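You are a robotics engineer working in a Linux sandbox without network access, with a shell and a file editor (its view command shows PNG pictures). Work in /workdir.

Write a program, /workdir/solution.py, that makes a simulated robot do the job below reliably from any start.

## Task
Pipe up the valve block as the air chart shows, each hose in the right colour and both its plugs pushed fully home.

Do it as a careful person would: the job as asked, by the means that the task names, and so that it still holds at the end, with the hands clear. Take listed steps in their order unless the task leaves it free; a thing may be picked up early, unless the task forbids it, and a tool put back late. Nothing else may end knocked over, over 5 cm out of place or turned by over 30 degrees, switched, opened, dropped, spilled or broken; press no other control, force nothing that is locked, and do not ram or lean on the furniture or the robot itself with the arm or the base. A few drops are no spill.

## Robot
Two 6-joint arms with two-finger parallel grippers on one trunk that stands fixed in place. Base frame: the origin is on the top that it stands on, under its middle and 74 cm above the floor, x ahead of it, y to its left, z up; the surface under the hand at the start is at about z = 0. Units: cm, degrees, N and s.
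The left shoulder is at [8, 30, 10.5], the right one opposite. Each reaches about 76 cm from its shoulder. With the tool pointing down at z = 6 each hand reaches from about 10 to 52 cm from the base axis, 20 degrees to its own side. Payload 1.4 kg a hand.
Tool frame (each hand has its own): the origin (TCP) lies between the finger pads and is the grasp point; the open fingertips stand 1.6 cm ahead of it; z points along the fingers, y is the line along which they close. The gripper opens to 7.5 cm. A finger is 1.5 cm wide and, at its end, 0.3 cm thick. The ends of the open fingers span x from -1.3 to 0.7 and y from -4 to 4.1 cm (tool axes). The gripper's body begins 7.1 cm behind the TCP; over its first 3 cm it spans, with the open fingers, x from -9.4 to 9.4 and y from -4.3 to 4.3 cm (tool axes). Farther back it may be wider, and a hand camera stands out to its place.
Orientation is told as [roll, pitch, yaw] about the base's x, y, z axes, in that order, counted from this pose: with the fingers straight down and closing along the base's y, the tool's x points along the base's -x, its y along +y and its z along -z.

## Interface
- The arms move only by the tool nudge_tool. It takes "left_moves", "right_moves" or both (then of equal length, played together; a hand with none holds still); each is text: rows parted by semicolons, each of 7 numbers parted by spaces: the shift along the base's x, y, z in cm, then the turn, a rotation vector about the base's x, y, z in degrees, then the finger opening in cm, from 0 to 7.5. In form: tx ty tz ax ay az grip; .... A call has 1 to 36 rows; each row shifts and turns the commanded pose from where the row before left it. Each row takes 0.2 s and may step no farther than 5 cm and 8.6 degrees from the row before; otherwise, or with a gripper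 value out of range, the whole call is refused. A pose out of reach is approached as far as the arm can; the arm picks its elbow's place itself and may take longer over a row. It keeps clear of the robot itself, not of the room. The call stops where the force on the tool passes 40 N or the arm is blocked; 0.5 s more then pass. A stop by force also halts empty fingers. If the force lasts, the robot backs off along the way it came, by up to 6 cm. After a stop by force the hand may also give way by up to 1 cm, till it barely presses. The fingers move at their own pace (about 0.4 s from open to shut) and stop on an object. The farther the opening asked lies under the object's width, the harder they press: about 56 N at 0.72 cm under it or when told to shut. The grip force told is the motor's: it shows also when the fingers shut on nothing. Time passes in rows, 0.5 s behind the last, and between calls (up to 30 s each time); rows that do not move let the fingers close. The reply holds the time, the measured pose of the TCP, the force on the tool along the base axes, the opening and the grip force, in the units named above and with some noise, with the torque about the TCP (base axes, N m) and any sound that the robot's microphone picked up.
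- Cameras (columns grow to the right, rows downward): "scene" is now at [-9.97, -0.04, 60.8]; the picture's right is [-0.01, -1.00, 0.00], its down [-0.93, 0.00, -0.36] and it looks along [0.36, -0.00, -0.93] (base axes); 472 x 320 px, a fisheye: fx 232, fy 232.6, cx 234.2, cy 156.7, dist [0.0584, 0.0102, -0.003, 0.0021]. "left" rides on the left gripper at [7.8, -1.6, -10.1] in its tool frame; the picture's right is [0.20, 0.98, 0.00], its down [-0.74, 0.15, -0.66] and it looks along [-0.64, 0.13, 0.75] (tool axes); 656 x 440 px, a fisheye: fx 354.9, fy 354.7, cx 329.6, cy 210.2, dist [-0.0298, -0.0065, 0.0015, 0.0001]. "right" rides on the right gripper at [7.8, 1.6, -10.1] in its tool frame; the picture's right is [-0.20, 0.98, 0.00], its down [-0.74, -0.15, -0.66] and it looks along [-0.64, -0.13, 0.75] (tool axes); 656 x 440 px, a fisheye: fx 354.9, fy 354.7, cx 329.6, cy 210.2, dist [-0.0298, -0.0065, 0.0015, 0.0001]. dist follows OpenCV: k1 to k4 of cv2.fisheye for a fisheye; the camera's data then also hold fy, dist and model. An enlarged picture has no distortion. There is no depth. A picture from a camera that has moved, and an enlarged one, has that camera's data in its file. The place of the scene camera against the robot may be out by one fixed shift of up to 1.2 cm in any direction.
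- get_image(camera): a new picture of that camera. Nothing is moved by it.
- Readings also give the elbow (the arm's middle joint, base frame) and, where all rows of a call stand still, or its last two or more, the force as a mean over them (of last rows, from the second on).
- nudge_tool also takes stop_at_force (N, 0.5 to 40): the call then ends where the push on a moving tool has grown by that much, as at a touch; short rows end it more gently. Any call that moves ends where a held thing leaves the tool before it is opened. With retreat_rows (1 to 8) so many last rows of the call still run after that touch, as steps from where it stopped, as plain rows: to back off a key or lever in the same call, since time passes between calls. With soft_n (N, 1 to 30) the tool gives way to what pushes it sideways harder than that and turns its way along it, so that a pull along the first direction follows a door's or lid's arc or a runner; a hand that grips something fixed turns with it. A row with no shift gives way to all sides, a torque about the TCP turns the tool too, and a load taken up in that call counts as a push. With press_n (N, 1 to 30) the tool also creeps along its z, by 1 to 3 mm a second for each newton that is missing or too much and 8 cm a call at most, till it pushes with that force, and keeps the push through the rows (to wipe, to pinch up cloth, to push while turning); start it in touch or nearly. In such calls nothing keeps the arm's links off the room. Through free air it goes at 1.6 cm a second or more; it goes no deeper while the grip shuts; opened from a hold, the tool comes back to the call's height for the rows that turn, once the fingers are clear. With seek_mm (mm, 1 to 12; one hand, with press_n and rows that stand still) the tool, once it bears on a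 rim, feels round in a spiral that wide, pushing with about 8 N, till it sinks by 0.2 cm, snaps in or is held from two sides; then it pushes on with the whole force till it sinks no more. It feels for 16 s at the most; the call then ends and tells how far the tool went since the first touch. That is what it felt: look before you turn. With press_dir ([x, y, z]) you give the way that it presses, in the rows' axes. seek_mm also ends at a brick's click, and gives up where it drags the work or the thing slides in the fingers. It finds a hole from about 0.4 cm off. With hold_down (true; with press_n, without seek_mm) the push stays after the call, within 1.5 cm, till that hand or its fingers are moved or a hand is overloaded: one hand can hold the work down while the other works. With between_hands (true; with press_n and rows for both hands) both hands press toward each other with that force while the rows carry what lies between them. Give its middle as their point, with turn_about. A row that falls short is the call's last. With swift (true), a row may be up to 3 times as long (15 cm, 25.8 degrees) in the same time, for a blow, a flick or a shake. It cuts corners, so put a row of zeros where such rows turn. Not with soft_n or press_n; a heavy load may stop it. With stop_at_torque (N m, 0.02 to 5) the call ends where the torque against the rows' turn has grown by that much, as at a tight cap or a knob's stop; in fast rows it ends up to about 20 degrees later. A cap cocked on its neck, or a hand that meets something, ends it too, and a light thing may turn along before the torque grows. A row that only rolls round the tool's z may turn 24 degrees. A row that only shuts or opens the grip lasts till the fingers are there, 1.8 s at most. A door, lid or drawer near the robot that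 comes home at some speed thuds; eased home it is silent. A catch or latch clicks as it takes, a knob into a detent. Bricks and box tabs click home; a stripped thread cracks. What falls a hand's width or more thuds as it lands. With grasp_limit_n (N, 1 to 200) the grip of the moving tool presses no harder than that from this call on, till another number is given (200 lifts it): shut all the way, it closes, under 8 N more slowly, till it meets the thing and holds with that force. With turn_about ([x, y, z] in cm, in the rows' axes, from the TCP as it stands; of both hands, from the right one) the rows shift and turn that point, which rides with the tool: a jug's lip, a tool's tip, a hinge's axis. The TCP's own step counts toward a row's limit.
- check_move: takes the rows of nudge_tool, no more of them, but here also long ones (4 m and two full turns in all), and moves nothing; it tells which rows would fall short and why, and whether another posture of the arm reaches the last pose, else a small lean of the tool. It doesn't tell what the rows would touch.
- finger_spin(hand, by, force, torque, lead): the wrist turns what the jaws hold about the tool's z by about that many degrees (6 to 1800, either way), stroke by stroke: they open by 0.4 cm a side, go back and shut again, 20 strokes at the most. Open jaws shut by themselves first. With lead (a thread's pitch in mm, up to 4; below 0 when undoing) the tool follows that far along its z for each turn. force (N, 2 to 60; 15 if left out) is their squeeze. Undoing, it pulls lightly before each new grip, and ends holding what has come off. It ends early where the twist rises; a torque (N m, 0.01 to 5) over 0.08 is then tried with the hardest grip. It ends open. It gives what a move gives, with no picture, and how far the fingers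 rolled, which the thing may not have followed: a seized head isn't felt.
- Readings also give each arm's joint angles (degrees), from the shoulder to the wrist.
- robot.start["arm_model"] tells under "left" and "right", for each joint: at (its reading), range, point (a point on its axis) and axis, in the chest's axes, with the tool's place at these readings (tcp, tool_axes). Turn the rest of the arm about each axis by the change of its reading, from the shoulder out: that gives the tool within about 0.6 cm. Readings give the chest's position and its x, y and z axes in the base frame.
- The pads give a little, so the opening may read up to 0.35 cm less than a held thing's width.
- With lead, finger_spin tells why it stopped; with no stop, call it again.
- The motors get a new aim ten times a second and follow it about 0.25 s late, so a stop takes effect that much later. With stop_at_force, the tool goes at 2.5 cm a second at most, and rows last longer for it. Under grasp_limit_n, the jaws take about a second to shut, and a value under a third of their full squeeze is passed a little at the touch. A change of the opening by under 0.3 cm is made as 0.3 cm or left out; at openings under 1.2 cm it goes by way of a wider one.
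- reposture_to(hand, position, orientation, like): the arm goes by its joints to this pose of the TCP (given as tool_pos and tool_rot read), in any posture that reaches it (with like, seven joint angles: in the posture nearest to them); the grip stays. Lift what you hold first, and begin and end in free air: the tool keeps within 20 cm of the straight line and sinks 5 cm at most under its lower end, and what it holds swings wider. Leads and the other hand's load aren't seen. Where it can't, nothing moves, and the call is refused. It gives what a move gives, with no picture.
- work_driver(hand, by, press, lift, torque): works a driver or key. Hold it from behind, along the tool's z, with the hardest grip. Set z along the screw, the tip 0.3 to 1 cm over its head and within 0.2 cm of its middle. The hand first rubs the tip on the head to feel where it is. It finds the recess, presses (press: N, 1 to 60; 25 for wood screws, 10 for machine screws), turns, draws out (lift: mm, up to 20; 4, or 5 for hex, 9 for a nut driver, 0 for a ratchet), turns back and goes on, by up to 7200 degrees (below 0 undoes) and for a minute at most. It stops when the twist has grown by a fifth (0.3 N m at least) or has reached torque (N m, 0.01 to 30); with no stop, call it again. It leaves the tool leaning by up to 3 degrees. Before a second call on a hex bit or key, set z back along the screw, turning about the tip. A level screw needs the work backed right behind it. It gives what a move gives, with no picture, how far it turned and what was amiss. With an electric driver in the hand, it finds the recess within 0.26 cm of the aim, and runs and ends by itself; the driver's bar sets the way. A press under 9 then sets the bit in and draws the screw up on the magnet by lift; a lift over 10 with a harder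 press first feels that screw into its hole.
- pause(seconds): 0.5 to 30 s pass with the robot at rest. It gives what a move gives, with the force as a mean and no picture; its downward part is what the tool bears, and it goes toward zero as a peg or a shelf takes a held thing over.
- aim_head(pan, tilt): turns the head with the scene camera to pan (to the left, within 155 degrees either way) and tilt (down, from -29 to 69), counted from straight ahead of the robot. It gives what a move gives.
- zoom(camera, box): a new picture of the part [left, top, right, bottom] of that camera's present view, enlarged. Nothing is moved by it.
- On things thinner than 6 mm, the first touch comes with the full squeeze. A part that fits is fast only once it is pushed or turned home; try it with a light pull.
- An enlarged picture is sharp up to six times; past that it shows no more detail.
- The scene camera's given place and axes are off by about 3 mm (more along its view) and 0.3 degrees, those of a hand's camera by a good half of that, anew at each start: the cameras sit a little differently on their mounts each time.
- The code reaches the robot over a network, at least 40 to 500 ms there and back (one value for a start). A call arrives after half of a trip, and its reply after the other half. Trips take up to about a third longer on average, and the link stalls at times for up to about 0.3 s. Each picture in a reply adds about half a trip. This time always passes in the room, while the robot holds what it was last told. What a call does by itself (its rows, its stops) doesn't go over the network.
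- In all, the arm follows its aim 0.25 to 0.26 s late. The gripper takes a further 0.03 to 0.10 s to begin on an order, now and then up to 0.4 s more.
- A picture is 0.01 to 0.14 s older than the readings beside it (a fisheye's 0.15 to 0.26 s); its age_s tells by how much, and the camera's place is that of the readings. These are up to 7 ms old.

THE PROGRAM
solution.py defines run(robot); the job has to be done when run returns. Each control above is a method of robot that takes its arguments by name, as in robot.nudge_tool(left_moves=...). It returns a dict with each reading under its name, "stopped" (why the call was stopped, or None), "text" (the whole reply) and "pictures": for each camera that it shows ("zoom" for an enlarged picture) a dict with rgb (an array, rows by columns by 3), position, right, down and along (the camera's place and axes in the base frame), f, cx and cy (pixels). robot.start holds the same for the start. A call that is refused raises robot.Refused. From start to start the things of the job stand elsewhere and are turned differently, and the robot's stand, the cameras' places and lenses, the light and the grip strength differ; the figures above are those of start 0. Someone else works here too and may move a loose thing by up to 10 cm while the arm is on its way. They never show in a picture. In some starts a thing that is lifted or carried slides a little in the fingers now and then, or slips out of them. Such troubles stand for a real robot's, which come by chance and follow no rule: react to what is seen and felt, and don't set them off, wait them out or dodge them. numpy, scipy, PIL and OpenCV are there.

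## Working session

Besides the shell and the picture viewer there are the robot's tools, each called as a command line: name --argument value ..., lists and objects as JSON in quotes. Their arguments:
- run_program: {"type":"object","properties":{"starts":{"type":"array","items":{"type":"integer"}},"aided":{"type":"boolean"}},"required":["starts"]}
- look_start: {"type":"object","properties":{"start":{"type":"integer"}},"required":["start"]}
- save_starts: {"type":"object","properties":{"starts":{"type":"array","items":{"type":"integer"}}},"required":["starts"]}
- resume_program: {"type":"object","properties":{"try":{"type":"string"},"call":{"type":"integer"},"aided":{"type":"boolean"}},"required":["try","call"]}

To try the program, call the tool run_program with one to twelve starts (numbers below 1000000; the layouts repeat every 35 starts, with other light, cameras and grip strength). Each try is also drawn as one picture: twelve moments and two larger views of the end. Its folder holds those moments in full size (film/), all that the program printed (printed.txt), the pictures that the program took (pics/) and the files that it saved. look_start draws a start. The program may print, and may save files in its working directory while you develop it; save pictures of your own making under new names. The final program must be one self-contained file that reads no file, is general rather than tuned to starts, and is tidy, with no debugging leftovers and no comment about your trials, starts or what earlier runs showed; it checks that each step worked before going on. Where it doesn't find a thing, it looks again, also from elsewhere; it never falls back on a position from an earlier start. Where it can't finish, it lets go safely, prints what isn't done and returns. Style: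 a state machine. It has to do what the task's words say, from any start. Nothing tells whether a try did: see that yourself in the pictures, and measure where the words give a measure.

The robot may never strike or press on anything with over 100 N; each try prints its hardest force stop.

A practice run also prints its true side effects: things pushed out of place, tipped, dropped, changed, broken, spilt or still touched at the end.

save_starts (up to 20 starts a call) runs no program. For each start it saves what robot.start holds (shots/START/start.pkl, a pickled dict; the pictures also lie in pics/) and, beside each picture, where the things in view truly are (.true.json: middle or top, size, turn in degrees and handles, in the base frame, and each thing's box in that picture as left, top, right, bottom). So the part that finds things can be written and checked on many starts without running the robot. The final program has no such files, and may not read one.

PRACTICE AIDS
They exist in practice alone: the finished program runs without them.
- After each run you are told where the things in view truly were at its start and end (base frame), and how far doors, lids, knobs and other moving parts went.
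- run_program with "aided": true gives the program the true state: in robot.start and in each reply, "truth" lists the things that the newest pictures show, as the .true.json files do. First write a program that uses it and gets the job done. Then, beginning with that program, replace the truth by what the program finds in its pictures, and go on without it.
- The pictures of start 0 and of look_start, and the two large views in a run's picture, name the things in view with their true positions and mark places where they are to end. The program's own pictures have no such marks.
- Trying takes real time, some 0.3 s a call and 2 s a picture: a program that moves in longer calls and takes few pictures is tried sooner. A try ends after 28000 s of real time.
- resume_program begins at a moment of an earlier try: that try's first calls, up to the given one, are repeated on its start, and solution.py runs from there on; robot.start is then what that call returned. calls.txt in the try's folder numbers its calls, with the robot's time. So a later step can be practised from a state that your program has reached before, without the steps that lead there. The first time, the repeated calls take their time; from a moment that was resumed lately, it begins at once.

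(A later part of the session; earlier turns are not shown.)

View /workdir/pics/m.png

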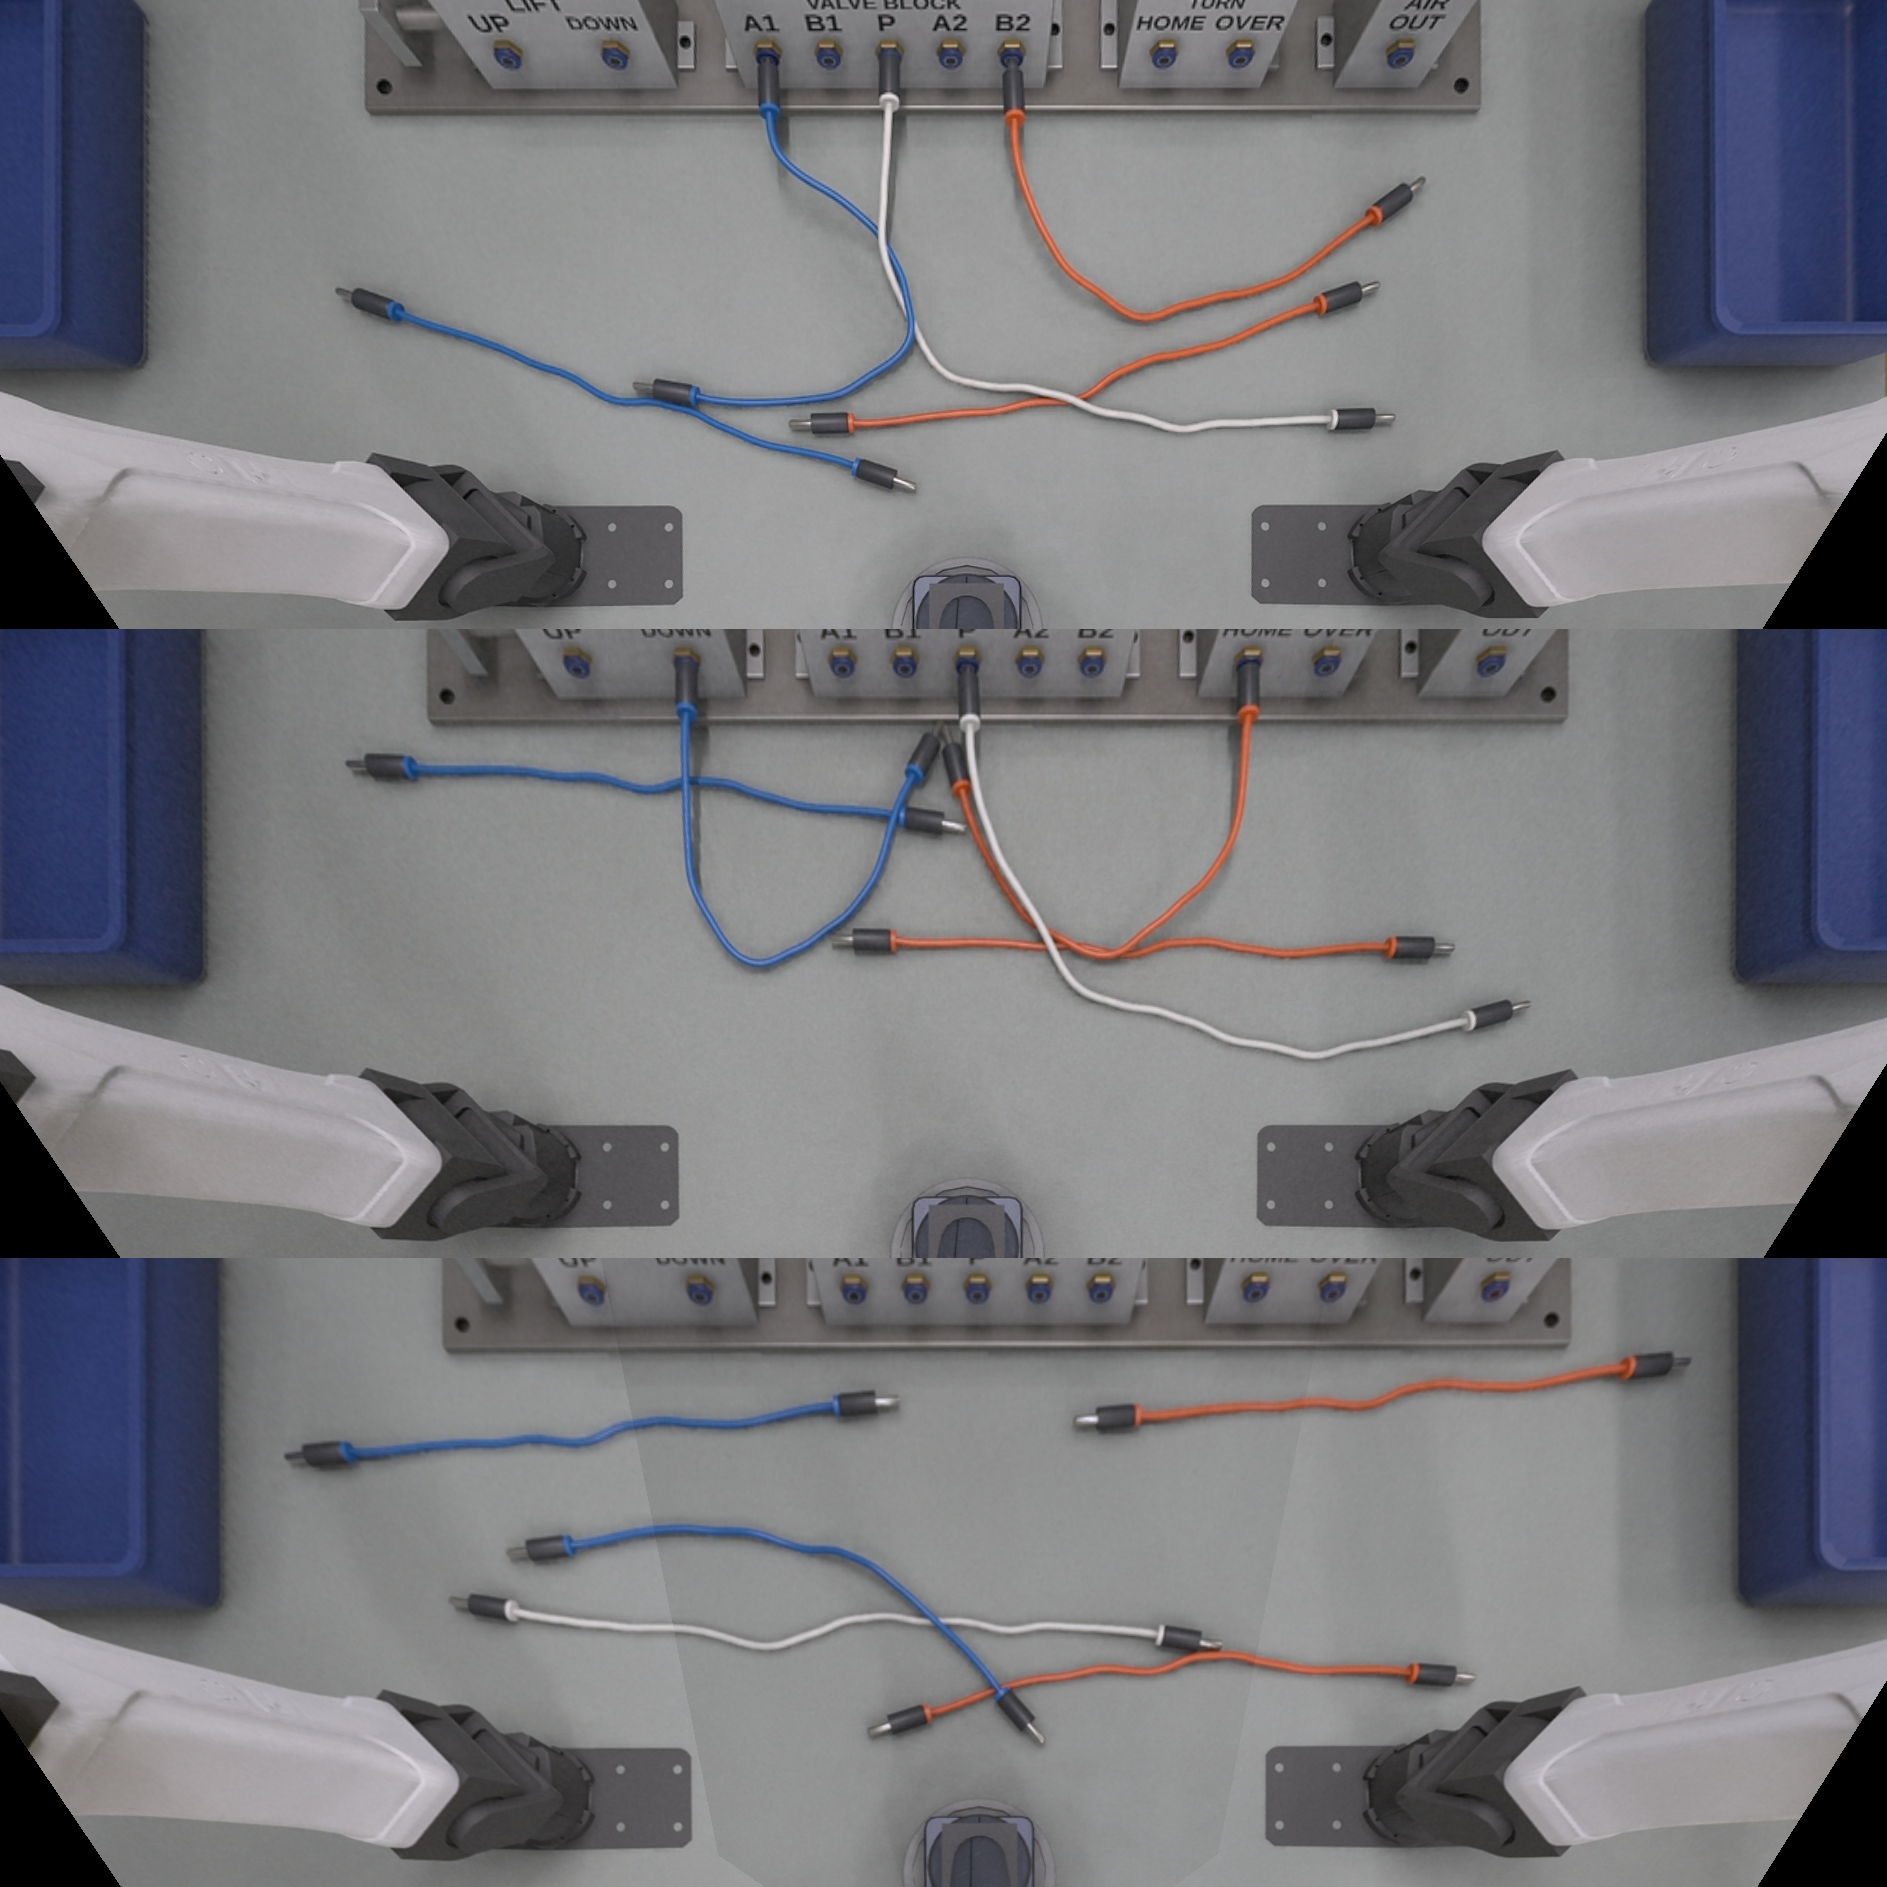

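```bash
cd /workdir; ls dev dev/src runs | head -100; wc -l dev/src/*.py dev/*.py; cat dev/src/p0_head.py dev/src/p1_geom.py
```

```text
dev:
a1.py
a2.py
a3.py
a4.py
base.py
cam.py
e1.py
e2.py
e3.py
e4.py
e5.py
e6.py
e7.py
e8.py
lib.py
mont.py
rec.py
src
t1.py
t10.py
t11.py
t12.py
t13.py
t2.py
t3.py
t4.py
t5.py
t6.py
t7.py
t8.py
t9.py
t_ik.py

dev/src:
p0_head.py
p1_geom.py
p2_jig.py
p3_plug.py
p4_rig.py

runs:
002_start1
003_start0
004_start0
005_start0
006_start0
007_start0
007_start2
007_start3
007_start4
008_start10
008_start3
009_start0
009_start1
009_start10
009_start12
009_start14
009_start2
009_start3
009_start5
009_start6
009_start7
009_start8
009_start9
010_start0
010_start1
010_start2
010_start6
011_start0
011_start2
011_start6
   44 dev/src/p0_head.py
  262 dev/src/p1_geom.py
  235 dev/src/p2_jig.py
  144 dev/src/p3_plug.py
  106 dev/src/p4_rig.py
   22 dev/a1.py
   16 dev/a2.py
   21 dev/a3.py
   22 dev/a4.py
   39 dev/base.py
   23 dev/cam.py
   25 dev/e1.py
   22 dev/e2.py
   29 dev/e3.py
   24 dev/e4.py
    5 dev/e5.py
   44 dev/e6.py
  115 dev/e7.py
  126 dev/e8.py
   16 dev/lib.py
   15 dev/mont.py
   29 dev/rec.py
    5 dev/t1.py
   14 dev/t10.py
   14 dev/t11.py
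    7 dev/t12.py
    6 dev/t13.py
   23 dev/t2.py
   13 dev/t3.py
   17 dev/t4.py
   16 dev/t5.py
   12 dev/t6.py
   13 dev/t7.py
   14 dev/t8.py
    7 dev/t9.py
    9 dev/t_ik.py
 1554 total
"""Pipe up the valve block as the air chart shows.

The head camera finds the fittings, reads the chart and maps the hoses. Each plug is then
taken by its body, lined up with its fitting in the hand camera, pushed home and tugged.
Lengths are in cm, angles in degrees, forces in N.
"""
import itertools
from dataclasses import dataclass, field

import cv2
import numpy as np
from scipy import ndimage
from scipy.optimize import least_squares, linear_sum_assignment
from scipy.spatial.transform import Rotation

AHEAD, LEFT, UP = np.eye(3)

# The robot.
SIDES = {"left": 1, "right": -1}
ARM_BASE = {"left": np.array([6.0, 30.0, 0.0]), "right": np.array([6.0, -30.0, 0.0])}
TOOL_DOWN = np.diag([-1.0, 1.0, -1.0])
JOINT_LIMITS = np.array([[-148, 173], [-88, 118], [2, 175], [-88, 88], [2, 178], [-118, 118]])
SHOULDER, UPPER_ARM, FOREARM, ELBOW_CRANK, WRIST_LINK = (2.0, 10.5), 26.4, 25.2, 13.75, 7.36
WRIST = np.array([-4.4, 0.0, -16.63])
JOINT_STIFFNESS = np.array([400.0, 400.0, 400.0, 13.0, 13.0, 13.0])
LEAN = 38.0
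TRAVEL_Z = 19.0

# The jig, in its own frame: origin in the mouth of the middle fitting, x into the block.
PORT_Y = np.array([25.0, 18.0, 8.0, 4.0, 0.0, -4.0, -8.0, -18.0, -23.0, -33.5])
VALVE_PORTS = [2, 3, 4, 5, 6]
OTHER_PORTS = [0, 1, 7, 8, 9]
PORT_Z = 4.5
FACE_X = 0.835
BORE_R, RING_R = 0.41, 0.75
CHART_FOOT = np.array([19.75, 0.0, 7.0])
CHART_TILT = 17.9
CHART_ROWS = (20.95, 16.5, 12.0, 7.5, 3.05)

# The plug, measured back from its tip.
PLUG_LENGTH, BODY_FRONT, BODY_REAR, COLLAR_FRONT = 4.5, 1.6, 4.05, 4.2
STEM_R, BODY_R, COLLAR_R, HOSE_R = 0.3, 0.7, 0.63, 0.25
COLOURS = ("blue", "orange", "white")


# ---------------------------------------------------------------- geometry

def unit(v):
    v = np.asarray(v, float)
    return v / np.maximum(np.linalg.norm(v, axis=-1, keepdims=True), 1e-12)


def heading(angle):
    a = np.radians(angle)
    return np.stack([np.cos(a), np.sin(a), np.zeros_like(a)], axis=-1)


def bearing(v):
    return np.degrees(np.arctan2(v[..., 1], v[..., 0]))


def wrap(angle):
    return (angle + 180.0) % 360.0 - 180.0


def spin(vector):
    return Rotation.from_rotvec(vector, degrees=True).as_matrix()


def spin_of(matrix):
    return Rotation.from_matrix(matrix).as_rotvec(degrees=True)


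def turn_onto(a, b):
    """The smallest rotation vector that turns direction a onto direction b."""
    axis = np.cross(a, b)
    return unit(axis) * np.degrees(np.arctan2(np.linalg.norm(axis), a @ b))


@dataclass
class Pose:
    pos: np.ndarray
    rot: np.ndarray

    def __matmul__(self, other):
        return Pose(self.place(other.pos), self.rot @ other.rot)

    def inverse(self):
        return Pose(-self.rot.T @ self.pos, self.rot.T)

    def place(self, points):
        return np.asarray(points) @ self.rot.T + self.pos

    def local(self, points):
        return (np.asarray(points) - self.pos) @ self.rot

    def shifted(self, shift):
        return Pose(self.pos + shift, self.rot)

    def turned(self, vector, about):
        turn = spin(vector)
        return Pose(about + turn @ (self.pos - about), turn @ self.rot)

    def toward(self, other, share):
        turn = spin(share * spin_of(other.rot @ self.rot.T))
        return Pose(self.pos + share * (other.pos - self.pos), turn @ self.rot)


def tool_axes(yaw, lean=LEAN, roll=0.0):
    """Fingers down and leaning toward `yaw`, then rolled about that heading."""
    return spin(UP * yaw) @ spin(AHEAD * roll) @ spin(-LEFT * lean) @ TOOL_DOWN


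def tool_angles(rot):
    """The yaw, lean and roll that tool_axes takes."""
    yaw, roll, pitch = Rotation.from_matrix(rot @ TOOL_DOWN).as_euler("ZXY", degrees=True)
    return np.array([yaw, -pitch, roll])


def arm_joints(side, pose):
    """The joint angles that give a tool pose, or None if it is out of reach."""
    wrist = pose.place(WRIST)
    azimuth = bearing(wrist - ARM_BASE[side])
    out, across = heading(azimuth), heading(azimuth + 90.0)
    fingers = pose.rot[:, 2]
    last = unit(fingers - (fingers @ across) * across)
    knuckle = wrist - WRIST_LINK * last - ARM_BASE[side]
    reach, height = knuckle @ out - SHOULDER[0], knuckle[2] - SHOULDER[1]
    span = np.hypot(reach, height)
    if not 8.0 < span < UPPER_ARM + FOREARM - 0.5:
        return None
    shoulder = np.degrees(np.arctan2(reach, height)
                          - np.arccos((UPPER_ARM**2 + span**2 - FOREARM**2) / (2 * UPPER_ARM * span)))
    elbow = ELBOW_CRANK + np.degrees(np.arccos((span**2 - UPPER_ARM**2 - FOREARM**2) / (2 * UPPER_ARM * FOREARM)))
    pitch = wrap(np.degrees(np.arctan2(last @ out, last[2])) - shoulder - elbow)
    swing = 90.0 + SIDES[side] * np.degrees(np.arcsin(fingers @ across))
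    roll = SIDES[side] * turn_onto(np.cross(across, last), pose.rot[:, 0]) @ -fingers
    return np.array([-SIDES[side] * azimuth, shoulder, elbow, pitch, swing, roll])


def arm_pose(side, joints):
    """The tool pose that joint angles give."""
    turn, shoulder, elbow, pitch, swing, roll = joints
    out, across = heading(-SIDES[side] * turn), heading(90.0 - SIDES[side] * turn)

    def link(angle):
        return np.sin(np.radians(angle)) * out + np.cos(np.radians(angle)) * UP

    last = link(shoulder + elbow + pitch)
    wrist = (ARM_BASE[side] + SHOULDER[0] * out + SHOULDER[1] * UP + UPPER_ARM * link(shoulder)
             + FOREARM * link(shoulder + elbow - ELBOW_CRANK) + WRIST_LINK * last)
    fingers = np.sin(np.radians(swing)) * last - SIDES[side] * np.cos(np.radians(swing)) * across
    back = spin(-SIDES[side] * roll * fingers) @ np.cross(across, last)
    rot = np.column_stack([back, np.cross(fingers, back), fingers])
    return Pose(wrist - rot @ WRIST, rot)


def joint_margin(side, pose):
    joints = arm_joints(side, pose)
    if joints is None:
        return -90.0
    return min((joints - JOINT_LIMITS[:, 0]).min(), (JOINT_LIMITS[:, 1] - joints).min())


def strained(side, pose, point, force):
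    """The pose to ask for so that the soft joints hold `pose` while `point` pushes with `force`."""
    joints, carried = arm_joints(side, pose), pose.local(point)
    levers = np.array([arm_pose(side, joints + step).place(carried) - point for step in np.eye(6) * 0.01])
    torques = levers @ force / 100.0 / np.radians(0.01)
    return arm_pose(side, joints + np.degrees(torques / JOINT_STIFFNESS))


def straight(start, goal):
    """Poses along a straight line, without the start."""
    turn = np.linalg.norm(spin_of(goal.rot @ start.rot.T))
    count = int(max(np.linalg.norm(goal.pos - start.pos) / 2.5, turn / 7.0)) + 1
    return [start.toward(goal, share) for share in np.linspace(0, 1, count + 1)[1:]]


def swung(side, start, goal):
    """Poses that the hand passes when all joints turn evenly, without the start."""
    first, last = arm_joints(side, start), arm_joints(side, goal)
    if first is None or last is None:
        return straight(start, goal)
    count = int(np.abs(last - first).max() / 5.0) + 1
    return [arm_pose(side, joints) for joints in np.linspace(first, last, count + 1)[1:]]


# ---------------------------------------------------------------- pictures

class Picture:
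    """A white-balanced picture with its lens and the pose of its camera."""

    def __init__(self, data, gains=None):
        rgb = np.asarray(data["rgb"], np.float32)
        self.gains = self.grey_gains(rgb) if gains is None else gains
        self.rgb = rgb * self.gains
        u, _, v = np.linalg.svd(np.array([data["right"], data["down"], data["along"]]).T)
        self.pose = Pose(np.array(data["position"], float), u @ v)
        self.focal = np.array([data["f"], data.get("fy", data["f"])], float)
        self.centre = np.array([data["cx"], data["cy"]], float)
        self.dist = data["dist"] if data.get("model") == "fisheye" else None
        self.size = np.array(rgb.shape[1::-1])

    @staticmethod
    def grey_gains(rgb):
        pixels = cv2.blur(rgb, (5, 5))[::4, ::4].reshape(-1, 3) + 1.0
        level = pixels.mean(axis=1)
        pixels = pixels[(level > np.percentile(level, 45)) & (level < 245)]
        tint = np.median(pixels / pixels.mean(axis=1, keepdims=True), axis=0)
        return (1.0 / tint).astype(np.float32)

    def bent(self, angle):
        square = angle * angle
        k = self.dist
        return 1 + square * (k[0] + square * (k[1] + square * (k[2] + square * k[3])))

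    def pixels(self, points, pose=None):
        q = (pose or self.pose).local(points)
        if self.dist is None:
            scale = 1.0 / np.maximum(q[..., 2], 1e-3)
        else:
            radius = np.maximum(np.hypot(q[..., 0], q[..., 1]), 1e-9)
            angle = np.arctan2(radius, q[..., 2])
            scale = angle * self.bent(angle) / radius
        return q[..., :2] * scale[..., None] * self.focal + self.centre

    def rays(self, pixels):
        xy = (np.asarray(pixels, float) - self.centre) / self.focal
        depth = np.ones(xy.shape[:-1])
        if self.dist is not None:
            radius = np.maximum(np.linalg.norm(xy, axis=-1), 1e-9)
            angle = radius
            for _ in range(8):
                angle = radius / self.bent(angle)
            depth = radius / np.tan(angle)
        return unit(np.concatenate([xy, depth[..., None]], axis=-1)) @ self.pose.rot.T

    def inside(self, pixels, border=0.0):
        return ((pixels >= border) & (pixels <= self.size - 1 - border)).all(axis=-1)

    def colours(self, points, pose=None):
        return lookup(self.rgb, self.pixels(points, pose))


def lookup(image, pixels):
    """Bilinear samples of an image at an array of (column, row) places."""
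    flat = np.clip(pixels.reshape(-1, 2), -1e4, 1e4).astype(np.float32)
    padded = np.resize(flat, (len(flat) // 1024 + 1, 1024, 2))
    values = cv2.remap(image, padded, None, cv2.INTER_LINEAR, borderMode=cv2.BORDER_REPLICATE)
    channels = image.shape[2:]
    return values.reshape((-1,) + channels)[:len(flat)].reshape(pixels.shape[:-1] + channels)


def sheet(centre, right, down, half_width, half_height, step):
    """A grid of points on a plane, laid out like a picture."""
    columns = np.arange(-round(half_width / step), round(half_width / step) + 1) * step
    rows = np.arange(-round(half_height / step), round(half_height / step) + 1) * step
    return centre + columns[None, :, None] * right + rows[:, None, None] * down


def ramp(values, low, high):
    return np.clip((values - low) / (high - low), 0.0, 1.0)


def blur(image, sigma):
    return cv2.GaussianBlur(image, (0, 0), sigma)


def brightness(rgb):
    return rgb.mean(axis=-1)


def ring_blue(rgb):
    red, green, blue = np.moveaxis(rgb, -1, 0)
    return ramp((blue - np.maximum(red, green)) / (blue + 12), 0.1, 0.35)


def brass(rgb):
    red, green, blue = np.moveaxis(rgb, -1, 0)
    return (ramp((np.minimum(red, green) - blue) / (red + 12), 0.1, 0.3)
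            * ramp((red - green) / (red + 12), 0.5, 0.35))


def hose_blue(rgb):
    red, green, blue = np.moveaxis(rgb, -1, 0)
    return ramp((blue - red) / (blue + 12), 0.25, 0.55) * ramp((green - red) / (blue + 12), 0.1, 0.22)


def hose_orange(rgb):
    red, green, _ = np.moveaxis(rgb, -1, 0)
    return ramp((red - green) / (red + 12), 0.25, 0.45)


def peak_offset(before, peak, after):
    bend = np.minimum(before - 2 * peak + after, -1e-9)
    return np.clip(0.5 * (before - after) / bend, -0.5, 0.5)


def best_match(scores):
    """The top of a score map as (column, row), finer than a pixel, and its height."""
    inner = scores[1:-1, 1:-1]
    row, column = np.add(np.unravel_index(inner.argmax(), inner.shape), 1)
    return np.array([column + peak_offset(*scores[row, column - 1:column + 2]),
                     row + peak_offset(*scores[row - 1:row + 2, column])]), scores[row, column]
```

```bash
cd /workdir; cat dev/src/p2_jig.py dev/src/p3_plug.py
```

```text
# ---------------------------------------------------------------- the jig

FACE_STEP = 0.04
FACE_SPANS = [(15.0, 27.5), (-10.2, 10.2), (-25.5, -15.5), (-36.0, -31.0)]
CHART_DOWN = -np.array([np.sin(np.radians(CHART_TILT)), 0.0, np.cos(np.radians(CHART_TILT))])


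def port_point(port):
    return LEFT * PORT_Y[port]


def mosaic(pictures, points):
    """Colours at points, each from the picture that has it farthest from its edge."""
    colours = np.zeros(points.shape, np.float32)
    best = np.zeros(points.shape[:-1])
    for picture in pictures:
        pixels = picture.pixels(points)
        depth = np.minimum(pixels, picture.size - 1 - pixels).min(axis=-1)
        better = depth > best
        colours[better], best[better] = lookup(picture.rgb, pixels[better]), depth[better]
    return colours


def find_jig_roughly(pictures):
    """The jig's pose from its row of blue rings on brass nuts, or None."""
    step = 0.15
    points = sheet(np.array([39.0, 0.0, PORT_Z]), LEFT, AHEAD, 62.0, 12.0, step)
    rgb = blur(mosaic(pictures, points), 0.7)
    rings = blur(ring_blue(rgb) * (1 - hose_blue(rgb)), 2.5)
    nuts = np.roll(blur(brass(rgb), 2.5), -round(1.3 / step), axis=0)
    fittings = np.sqrt(np.minimum(rings, 0.4) * np.minimum(nuts, 0.3))
    best = (0.0, None)
    for yaw, scale in itertools.product(np.arange(-12, 12.1, 0.5), (0.98, 1.0, 1.02)):
        offsets = np.rint(PORT_Y[:, None] * heading(yaw + 90.0)[:2] * scale / step).astype(int)
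        score = sum(np.roll(fittings, -offset, axis=(0, 1)) for offset in offsets) / len(PORT_Y)
        if score.max() > best[0]:
            best = (score.max(), Pose(points.reshape(-1, 3)[score.argmax()], spin(UP * yaw)))
    return best[1] if best[0] > 0.1 else None


def bore_scores(rgb, step):
    """How much each place of a square-on picture looks like the mouth of a free fitting."""
    radius = np.linalg.norm(sheet(np.zeros(3), AHEAD, LEFT, 0.64, 0.64, step), axis=-1)
    mask = (radius < 0.64).astype(np.float32)
    ring = ramp(radius, BORE_R - 0.04, BORE_R + 0.04).astype(np.float32)
    blueness = blur(rgb[..., 2] - 0.5 * (rgb[..., 0] + rgb[..., 1]), 0.8)
    scores = cv2.matchTemplate(blueness, ring, cv2.TM_CCOEFF_NORMED, mask=mask)
    blue_share = cv2.matchTemplate(ring_blue(blur(rgb, 0.8)), ring * mask, cv2.TM_CCORR)
    return np.nan_to_num(scores, posinf=0, neginf=0) * ramp(blue_share / (ring * mask).sum(), 0.1, 0.4)


def find_bore(picture, camera, port, reach):
    """Where a fitting's mouth shows on its own plane for a camera pose in the jig's frame."""
    points = sheet(port_point(port), -LEFT, -UP, reach + 0.64, reach + 0.64, FACE_STEP)
    scores = bore_scores(picture.colours(points, camera), FACE_STEP)
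    place, score = best_match(scores)
    shift = (place - (np.array(scores.shape[::-1]) - 1) / 2) * FACE_STEP
    return port_point(port) - shift[0] * LEFT - shift[1] * UP, score


def refine_jig(pictures, jig):
    """The jig's pose in the head camera's frame from the mouths of all fittings, or None."""
    for reach in (0.9, 0.3):
        seen = []
        for port in range(len(PORT_Y)):
            place = jig.place(port_point(port))
            picture = min(pictures, key=lambda p: np.abs(p.pixels(place) - p.size / 2).max())
            point, score = find_bore(picture, jig.inverse() @ picture.pose, port, reach)
            if score > 0.45:
                seen.append((port, picture, picture.pixels(jig.place(point))))
        if len(seen) < 7:
            return None

        def pose(v):
            return Pose(v[:3], spin(UP * v[3]))

        def misfit(v):
            return np.concatenate([picture.pixels(pose(v).place(port_point(port))) - pixel
                                   for port, picture, pixel in seen])

        fit = least_squares(misfit, np.append(jig.pos, bearing(jig.rot[:, 0])), loss="soft_l1")
        jig = pose(fit.x)
    return jig if np.median(np.abs(fit.fun)) < 1.0 else None


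@dataclass
class Landmark:
    """A patch of lettering on an upright plane of the jig, as the head camera saw it."""
    centre: np.ndarray
    down: np.ndarray
    step: float
    patch: np.ndarray

    def scores(self, picture, camera, reach):
        half_height, half_width = (np.array(self.patch.shape) // 2 + round(reach / self.step)) * self.step
        if not picture.inside(picture.pixels(self.centre, camera), 8):
            return None
        view = picture.colours(sheet(self.centre, -LEFT, self.down, half_width, half_height, self.step), camera)
        return cv2.matchTemplate(blur(brightness(view), 1.0), self.patch, cv2.TM_CCOEFF_NORMED)

    def find(self, picture, camera, reach):
        scores = self.scores(picture, camera, reach)
        if scores is None:
            return self.centre, 0.0
        place, score = best_match(scores)
        shift = (place - (np.array(scores.shape[::-1]) - 1) / 2) * self.step
        return self.centre - shift[0] * LEFT + shift[1] * self.down, score


def pick_landmarks(pictures, jig, points, down, step, half, spacing):
    """Patches of a plane whose pattern pins them down both ways."""
    grey = blur(brightness(mosaic(pictures, jig.place(points))), 0.6)
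    contrast = np.sqrt(np.maximum(cv2.cornerMinEigenVal(np.log(grey + 10), 2 * half - 3), 0))
    free = np.zeros(grey.shape, np.uint8)
    free[half:-half, half:-half] = contrast[half:-half, half:-half] > 0.45 * contrast.max()
    marks = []
    while free.any():
        row, column = np.unravel_index((contrast * free).argmax(), grey.shape)
        patch = grey[row - half:row + half + 1, column - half:column + half + 1]
        marks.append(Landmark(points[row, column], down, step, patch))
        cv2.circle(free, (int(column), int(row)), round(spacing / step), 0, -1)
    return marks


def face_landmarks(pictures, jig):
    marks = []
    for low, high in FACE_SPANS:
        points = sheet(np.array([FACE_X, (low + high) / 2, 2.55]), -LEFT, -UP, (high - low) / 2, 1.45, FACE_STEP)
        marks += pick_landmarks(pictures, jig, points, -UP, FACE_STEP, 17, 0.9)
    return marks


def chart_landmarks(picture, jig):
    points = sheet(CHART_FOOT - 7.5 * CHART_DOWN, -LEFT, CHART_DOWN, 20.5, 7.3, 0.1)
    return pick_landmarks([picture], jig, points, CHART_DOWN, 0.1, 17, 3.0)


def locate_camera(picture, guess, face_marks, chart_marks):
    """A hand camera's true pose in the jig's frame, or None if too little of the jig shows."""
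    near = [mark for mark in face_marks if abs(mark.centre[1] - guess.pos[1]) < 19.0]
    ports = [port for port in range(len(PORT_Y)) if abs(PORT_Y[port] - guess.pos[1]) < 19.0]
    votes = [mark.scores(picture, guess, 2.6) for mark in near if abs(mark.centre[1] - guess.pos[1]) < 12.0]
    votes = [ramp(ndimage.maximum_filter(vote, 13), 0.55, 0.9) for vote in votes if vote is not None]
    if not votes:
        return None
    place, _ = best_match(blur(sum(votes), 3.0))
    shift = (place - (votes[0].shape[0] - 1) / 2) * FACE_STEP
    camera = guess.shifted(shift[0] * LEFT + shift[1] * UP)
    pivot = guess.place([0.0, 0.0, 14.0])

    def pose(v):
        return guess.turned(v[3:], pivot).shifted(v[:3])

    values = np.append(camera.pos - guess.pos, np.zeros(3))
    for face_reach, chart_reach in ((0.7, None), (0.5, 2.0), (0.2, 0.6)):
        found = [(mark.centre, *mark.find(picture, camera, face_reach), 0.75) for mark in near]
        found += [(port_point(port), *find_bore(picture, camera, port, face_reach), 0.55) for port in ports]
        on_face = sum(score > needed for _, _, score, needed in found)
        if chart_reach:
            found += [(mark.centre, *mark.find(picture, camera, chart_reach), 0.75) for mark in chart_marks]
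        if on_face < 3:
            return None
        points, seen = np.array([(point, seen) for point, seen, score, needed in found if score > needed]).swapaxes(0, 1)
        pixels = picture.pixels(seen, camera)

        def misfit(v):
            return np.concatenate([(picture.pixels(points, pose(v)) - pixels).ravel(), v[:3] / 4.0, v[3:] / 12.0])

        for scale in (3.0, 0.7):
            values = least_squares(misfit, values, loss="cauchy", f_scale=scale).x
        camera = pose(values)
    good = np.linalg.norm(picture.pixels(points, camera) - pixels, axis=1) < 1.2
    locate_camera.debug = (points, pixels, good, on_face)  # DEV
    if good[:on_face].sum() < 4 or np.ptp(points[:on_face][good[:on_face], 1]) < 3.5:
        return None
    return camera



# ---------------------------------------------------------------- the chart

@dataclass
class Line:
    """One line of the chart: a hose colour and the two fittings that it joins."""
    colour: str
    ports: tuple


def last_word(cell):
    """The last word in a cell of the chart, with a margin of a fifth of its height."""
    ink = cell < 0.5 * (np.median(cell) + cell.min())
    columns, rows = np.flatnonzero(ink.any(axis=0)), np.flatnonzero(ink.any(axis=1))
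    if len(rows) < 10 or len(columns) < 10:
        return None
    first = columns[np.diff(columns).argmax() + 1]
    word = cell[rows[0]:rows[-1] + 1, first:columns[-1] + 1]
    return np.pad(word, len(word) // 5, constant_values=np.median(cell))


def label_likeness(word, label):
    """How well a word, at whatever size, matches the middle of a fitting's label."""
    best = 0.0
    for height in np.arange(1.2, 2.1, 0.05):
        scale = height / FACE_STEP / len(word)
        scaled = blur(cv2.resize(word, None, fx=scale, fy=scale, interpolation=cv2.INTER_AREA), 1.0)
        top, left = (np.array(label.shape) - scaled.shape) // 2 - 6
        if min(top, left) > 0:
            best = max(best, cv2.matchTemplate(label[top:-top, left:-left], scaled, cv2.TM_CCOEFF_NORMED).max())
    return best


def read_chart(chart, faces, jig):
    """The chart's lines, by matching its words to the fittings' labels; None if unreadable."""
    labels = [blur(brightness(mosaic(faces, jig.place(
        sheet(np.array([FACE_X, y, 2.05]), -LEFT, -UP, 3.2, 1.4, FACE_STEP)))), 0.6) for y in PORT_Y]

    def cut(y, height, half_width, half_height):
        centre = CHART_FOOT + y * LEFT - height * CHART_DOWN
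        return chart.colours(jig.place(sheet(centre, -LEFT, CHART_DOWN, half_width, half_height, 0.05)))

    ends = []
    for ports, y, half_width in ((VALVE_PORTS, 13.15, 6.1), (OTHER_PORTS, -12.8, 6.5)):
        words = [last_word(brightness(cut(y, height, half_width, 1.35))) for height in CHART_ROWS]
        if any(word is None for word in words):
            return None
        likeness = np.array([[label_likeness(word, labels[port]) for port in ports] for word in words])
        rows, picks = linear_sum_assignment(-likeness)
        read_chart.debug = getattr(read_chart, "debug", []) + [likeness]  # DEV
        if likeness[rows, picks].min() < 0.55:
            return None
        ends.append([ports[pick] for pick in picks])
    bars = [cut(0.4, height - 0.45, 5.0, 0.25) for height in CHART_ROWS]
    colours = [COLOURS[np.argmax([hose_blue(bar).mean(), hose_orange(bar).mean(), 0.4])] for bar in bars]
    return [Line(colour, tuple(sorted(ports))) for colour, *ports in zip(colours, *ends)]


# ---------------------------------------------------------------- plugs, close up

@dataclass
class Plug:
    colour: str
    middle: np.ndarray
    axis: np.ndarray
    score: float = 0.0

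    def at(self, back):
        """The point of its axis that lies so far behind the tip."""
        return self.middle + (PLUG_LENGTH / 2 - back) * self.axis

    def moved(self, pose):
        return Plug(self.colour, pose.place(self.middle), pose.rot @ self.axis, self.score)


BODY_EDGE, COLLAR_EDGE, STEM_EDGE = range(3)


def rim(back, radius, angles, outward, kind):
    return [(back, radius, angle, outward, kind) for angle in angles]


def flanks(backs, radius, kind):
    return [(back, radius, angle, 0, kind) for back in backs for angle in (-87, 87)]


COLLAR_OUTLINE = (rim(COLLAR_FRONT, COLLAR_R, range(-80, 81, 10), 1, COLLAR_EDGE)
                  + rim(PLUG_LENGTH, COLLAR_R, range(95, 266, 10), -1, COLLAR_EDGE))
LOOSE_OUTLINE = np.array(COLLAR_OUTLINE + flanks(np.linspace(1.8, 3.7, 10), BODY_R, BODY_EDGE)
                         + rim(BODY_FRONT, BODY_R, range(-80, 81, 10), 1, BODY_EDGE)
                         + rim(0.12, STEM_R, range(-75, 76, 30), 1, STEM_EDGE)
                         + flanks((0.3, 0.6), STEM_R, STEM_EDGE))
NOSE_OUTLINE = np.array(rim(BODY_FRONT, BODY_R, range(-33, 34, 3), 1, BODY_EDGE)
                        + rim(0.12, STEM_R, range(-40, 41, 8), 1, STEM_EDGE))


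class PlugFinder:
    """Fits the outline of a plug, seen from behind and above, to the edges in a picture."""

    def __init__(self, picture, colour, outline):
        self.picture, self.colour, self.outline = picture, colour, outline
        self.random = np.random.default_rng(0)

    def layers(self, sigma):
        rgb = blur(self.picture.rgb, sigma)
        light = np.log(brightness(rgb) + 12)
        tint = (rgb[..., 2] - rgb[..., 0]) / (np.median(brightness(rgb)) * 0.4 + brightness(rgb) + 8)
        collar = {"blue": tint, "orange": -tint, "white": 0.7 * light}[self.colour]
        return np.dstack([-light, 0.7 * collar, light]).astype(np.float32)

    def edges(self, middles, axes):
        """Points of the outline for many poses, and the outward normals there."""
        back, radius, angle, outward, _ = self.outline.T[..., None]
        eye = self.picture.pose.pos
        middles, axes = middles[:, None], axes[:, None]
        side = unit(np.cross(axes, eye - middles))
        radial = np.cos(np.radians(angle)) * np.cross(side, axes) + np.sin(np.radians(angle)) * side
        points = middles + (PLUG_LENGTH / 2 - back) * axes + radius * radial
        tangent = np.where(outward == 0, axes, np.cross(axes, radial))
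        normals = unit(np.cross(tangent, points - eye))
        return points, normals * np.sign((normals * radial).sum(axis=-1, keepdims=True))

    def contrasts(self, layers, inner, outer):
        kind = self.outline[:, 4].astype(int)
        step = (lookup(layers, inner) - lookup(layers, outer))[..., np.arange(len(kind)), kind]
        step = np.where(kind == STEM_EDGE, 0.7 * np.abs(step), step)
        return step / (np.abs(step) + 0.2)

    def straddle(self, middles, axes, gap):
        points, normals = self.edges(middles, axes)
        return self.picture.pixels(points - gap * normals), self.picture.pixels(points + gap * normals)

    def search(self, guess, reach, turns):
        """The best pose on a grid of shifts across the view and turns about the vertical."""
        eye, gap = self.picture.pose, 0.12
        depth = eye.local(guess.middle)[2]
        scale = self.picture.focal[0] / depth
        layers = self.layers(0.05 * scale)
        shifts = sheet(np.zeros(3), AHEAD, LEFT, reach, reach, 0.1).reshape(-1, 3)
        shifts = shifts[np.linalg.norm(shifts, axis=1) <= reach]
        offsets = shifts[:, None, :2] * scale
        best = Plug(self.colour, guess.middle, guess.axis, -1.0)
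        for turn in turns:
            axis = spin(UP * turn) @ guess.axis
            inner, outer = self.straddle(guess.middle[None], axis[None], gap)
            scores = self.contrasts(layers, inner + offsets, outer + offsets).mean(axis=1)
            if scores.max() > best.score:
                best = Plug(self.colour, guess.middle + eye.rot @ shifts[scores.argmax()], axis, scores.max())
        return best

    def refine(self, plug, depth_spread, turn_spread):
        """Climbs to the best fit in all five freedoms, with ever finer edges."""
        ray = unit(plug.middle - self.picture.pose.pos)
        side = unit(np.cross(plug.axis, ray))
        frame = np.array([side, np.cross(ray, side), ray])
        scale = self.picture.focal[0] / np.linalg.norm(plug.middle - self.picture.pose.pos)

        def poses(v):
            axes = unit(plug.axis + v[:, 3:4] * side + v[:, 4:5] * np.cross(side, plug.axis))
            return plug.at(3.5) + v[:, :3] @ frame + (3.5 - PLUG_LENGTH / 2) * axes, axes

        mean = np.zeros(5)
        spread = np.diag([0.1, 0.1, depth_spread, np.radians(turn_spread), np.radians(turn_spread)]) ** 2
        for gap in (0.1, 0.06, 0.035, 0.025):
            layers = self.layers(max(0.4 * gap * scale, 1.0))
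            for _ in range(4):
                trials = self.random.multivariate_normal(mean, spread, 160)
                scores = self.contrasts(layers, *self.straddle(*poses(trials), gap)).mean(axis=1)
                elite = trials[np.argsort(-scores)[:20]]
                spread = 0.4 * spread + 0.6 * (elite - mean).T @ (elite - mean) / len(elite)
                mean = elite.mean(axis=0)
        middles, axes = poses(mean[None])
        score = self.contrasts(self.layers(0.02 * scale), *self.straddle(middles, axes, 0.05)).mean()
        return Plug(self.colour, middles[0], axes[0], float(score))


def sight_loose_plug(picture, guess, reach):
    finder = PlugFinder(picture, guess.colour, LOOSE_OUTLINE)
    return finder.refine(finder.search(guess, reach, range(-18, 19, 6)), 0.7, 6.0)


def sight_held_plug(picture, guess, hinge, spread):
    """The jaws leave a plug free to slide and to pitch about `hinge`: its collar shows where it
    is, and the edges of its nose how it is pitched."""
    collar = PlugFinder(picture, guess.colour, np.array(COLLAR_OUTLINE))
    plug = collar.refine(collar.search(guess, 1.1, [0]), 0.5, 0.0)
    pitches = np.arange(-16.0, 16.01, 0.1)
    level = unit(guess.axis - (guess.axis @ hinge) * hinge)
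    axes = spin(pitches[:, None] * hinge) @ level
    pivot = (COLLAR_FRONT + PLUG_LENGTH) / 2
    middles = plug.at(pivot) + (pivot - PLUG_LENGTH / 2) * axes
    points, _ = PlugFinder(picture, guess.colour, NOSE_OUTLINE).edges(middles, axes)
    strip = np.log(lookup(blur(picture.rgb, 1.0), picture.pixels(points)) + 15)
    slope = np.gradient(ndimage.gaussian_filter(strip, (1.5, 0.8, 0)), axis=0)
    edge = np.linalg.norm(slope - ndimage.median_filter(slope, (25, 1, 1)), axis=-1)
    evidence = (edge / (edge + 0.02)).mean(axis=1)
    best = np.argmax(evidence - 0.02 * (pitches / spread) ** 2)
    sight_held_plug.debug = (pitches, evidence, best)  # DEV
    plug = collar.refine(Plug(guess.colour, middles[best], axes[best]), 0.15, 0.0)
    return Plug(guess.colour, plug.middle, axes[best], plug.score)
```

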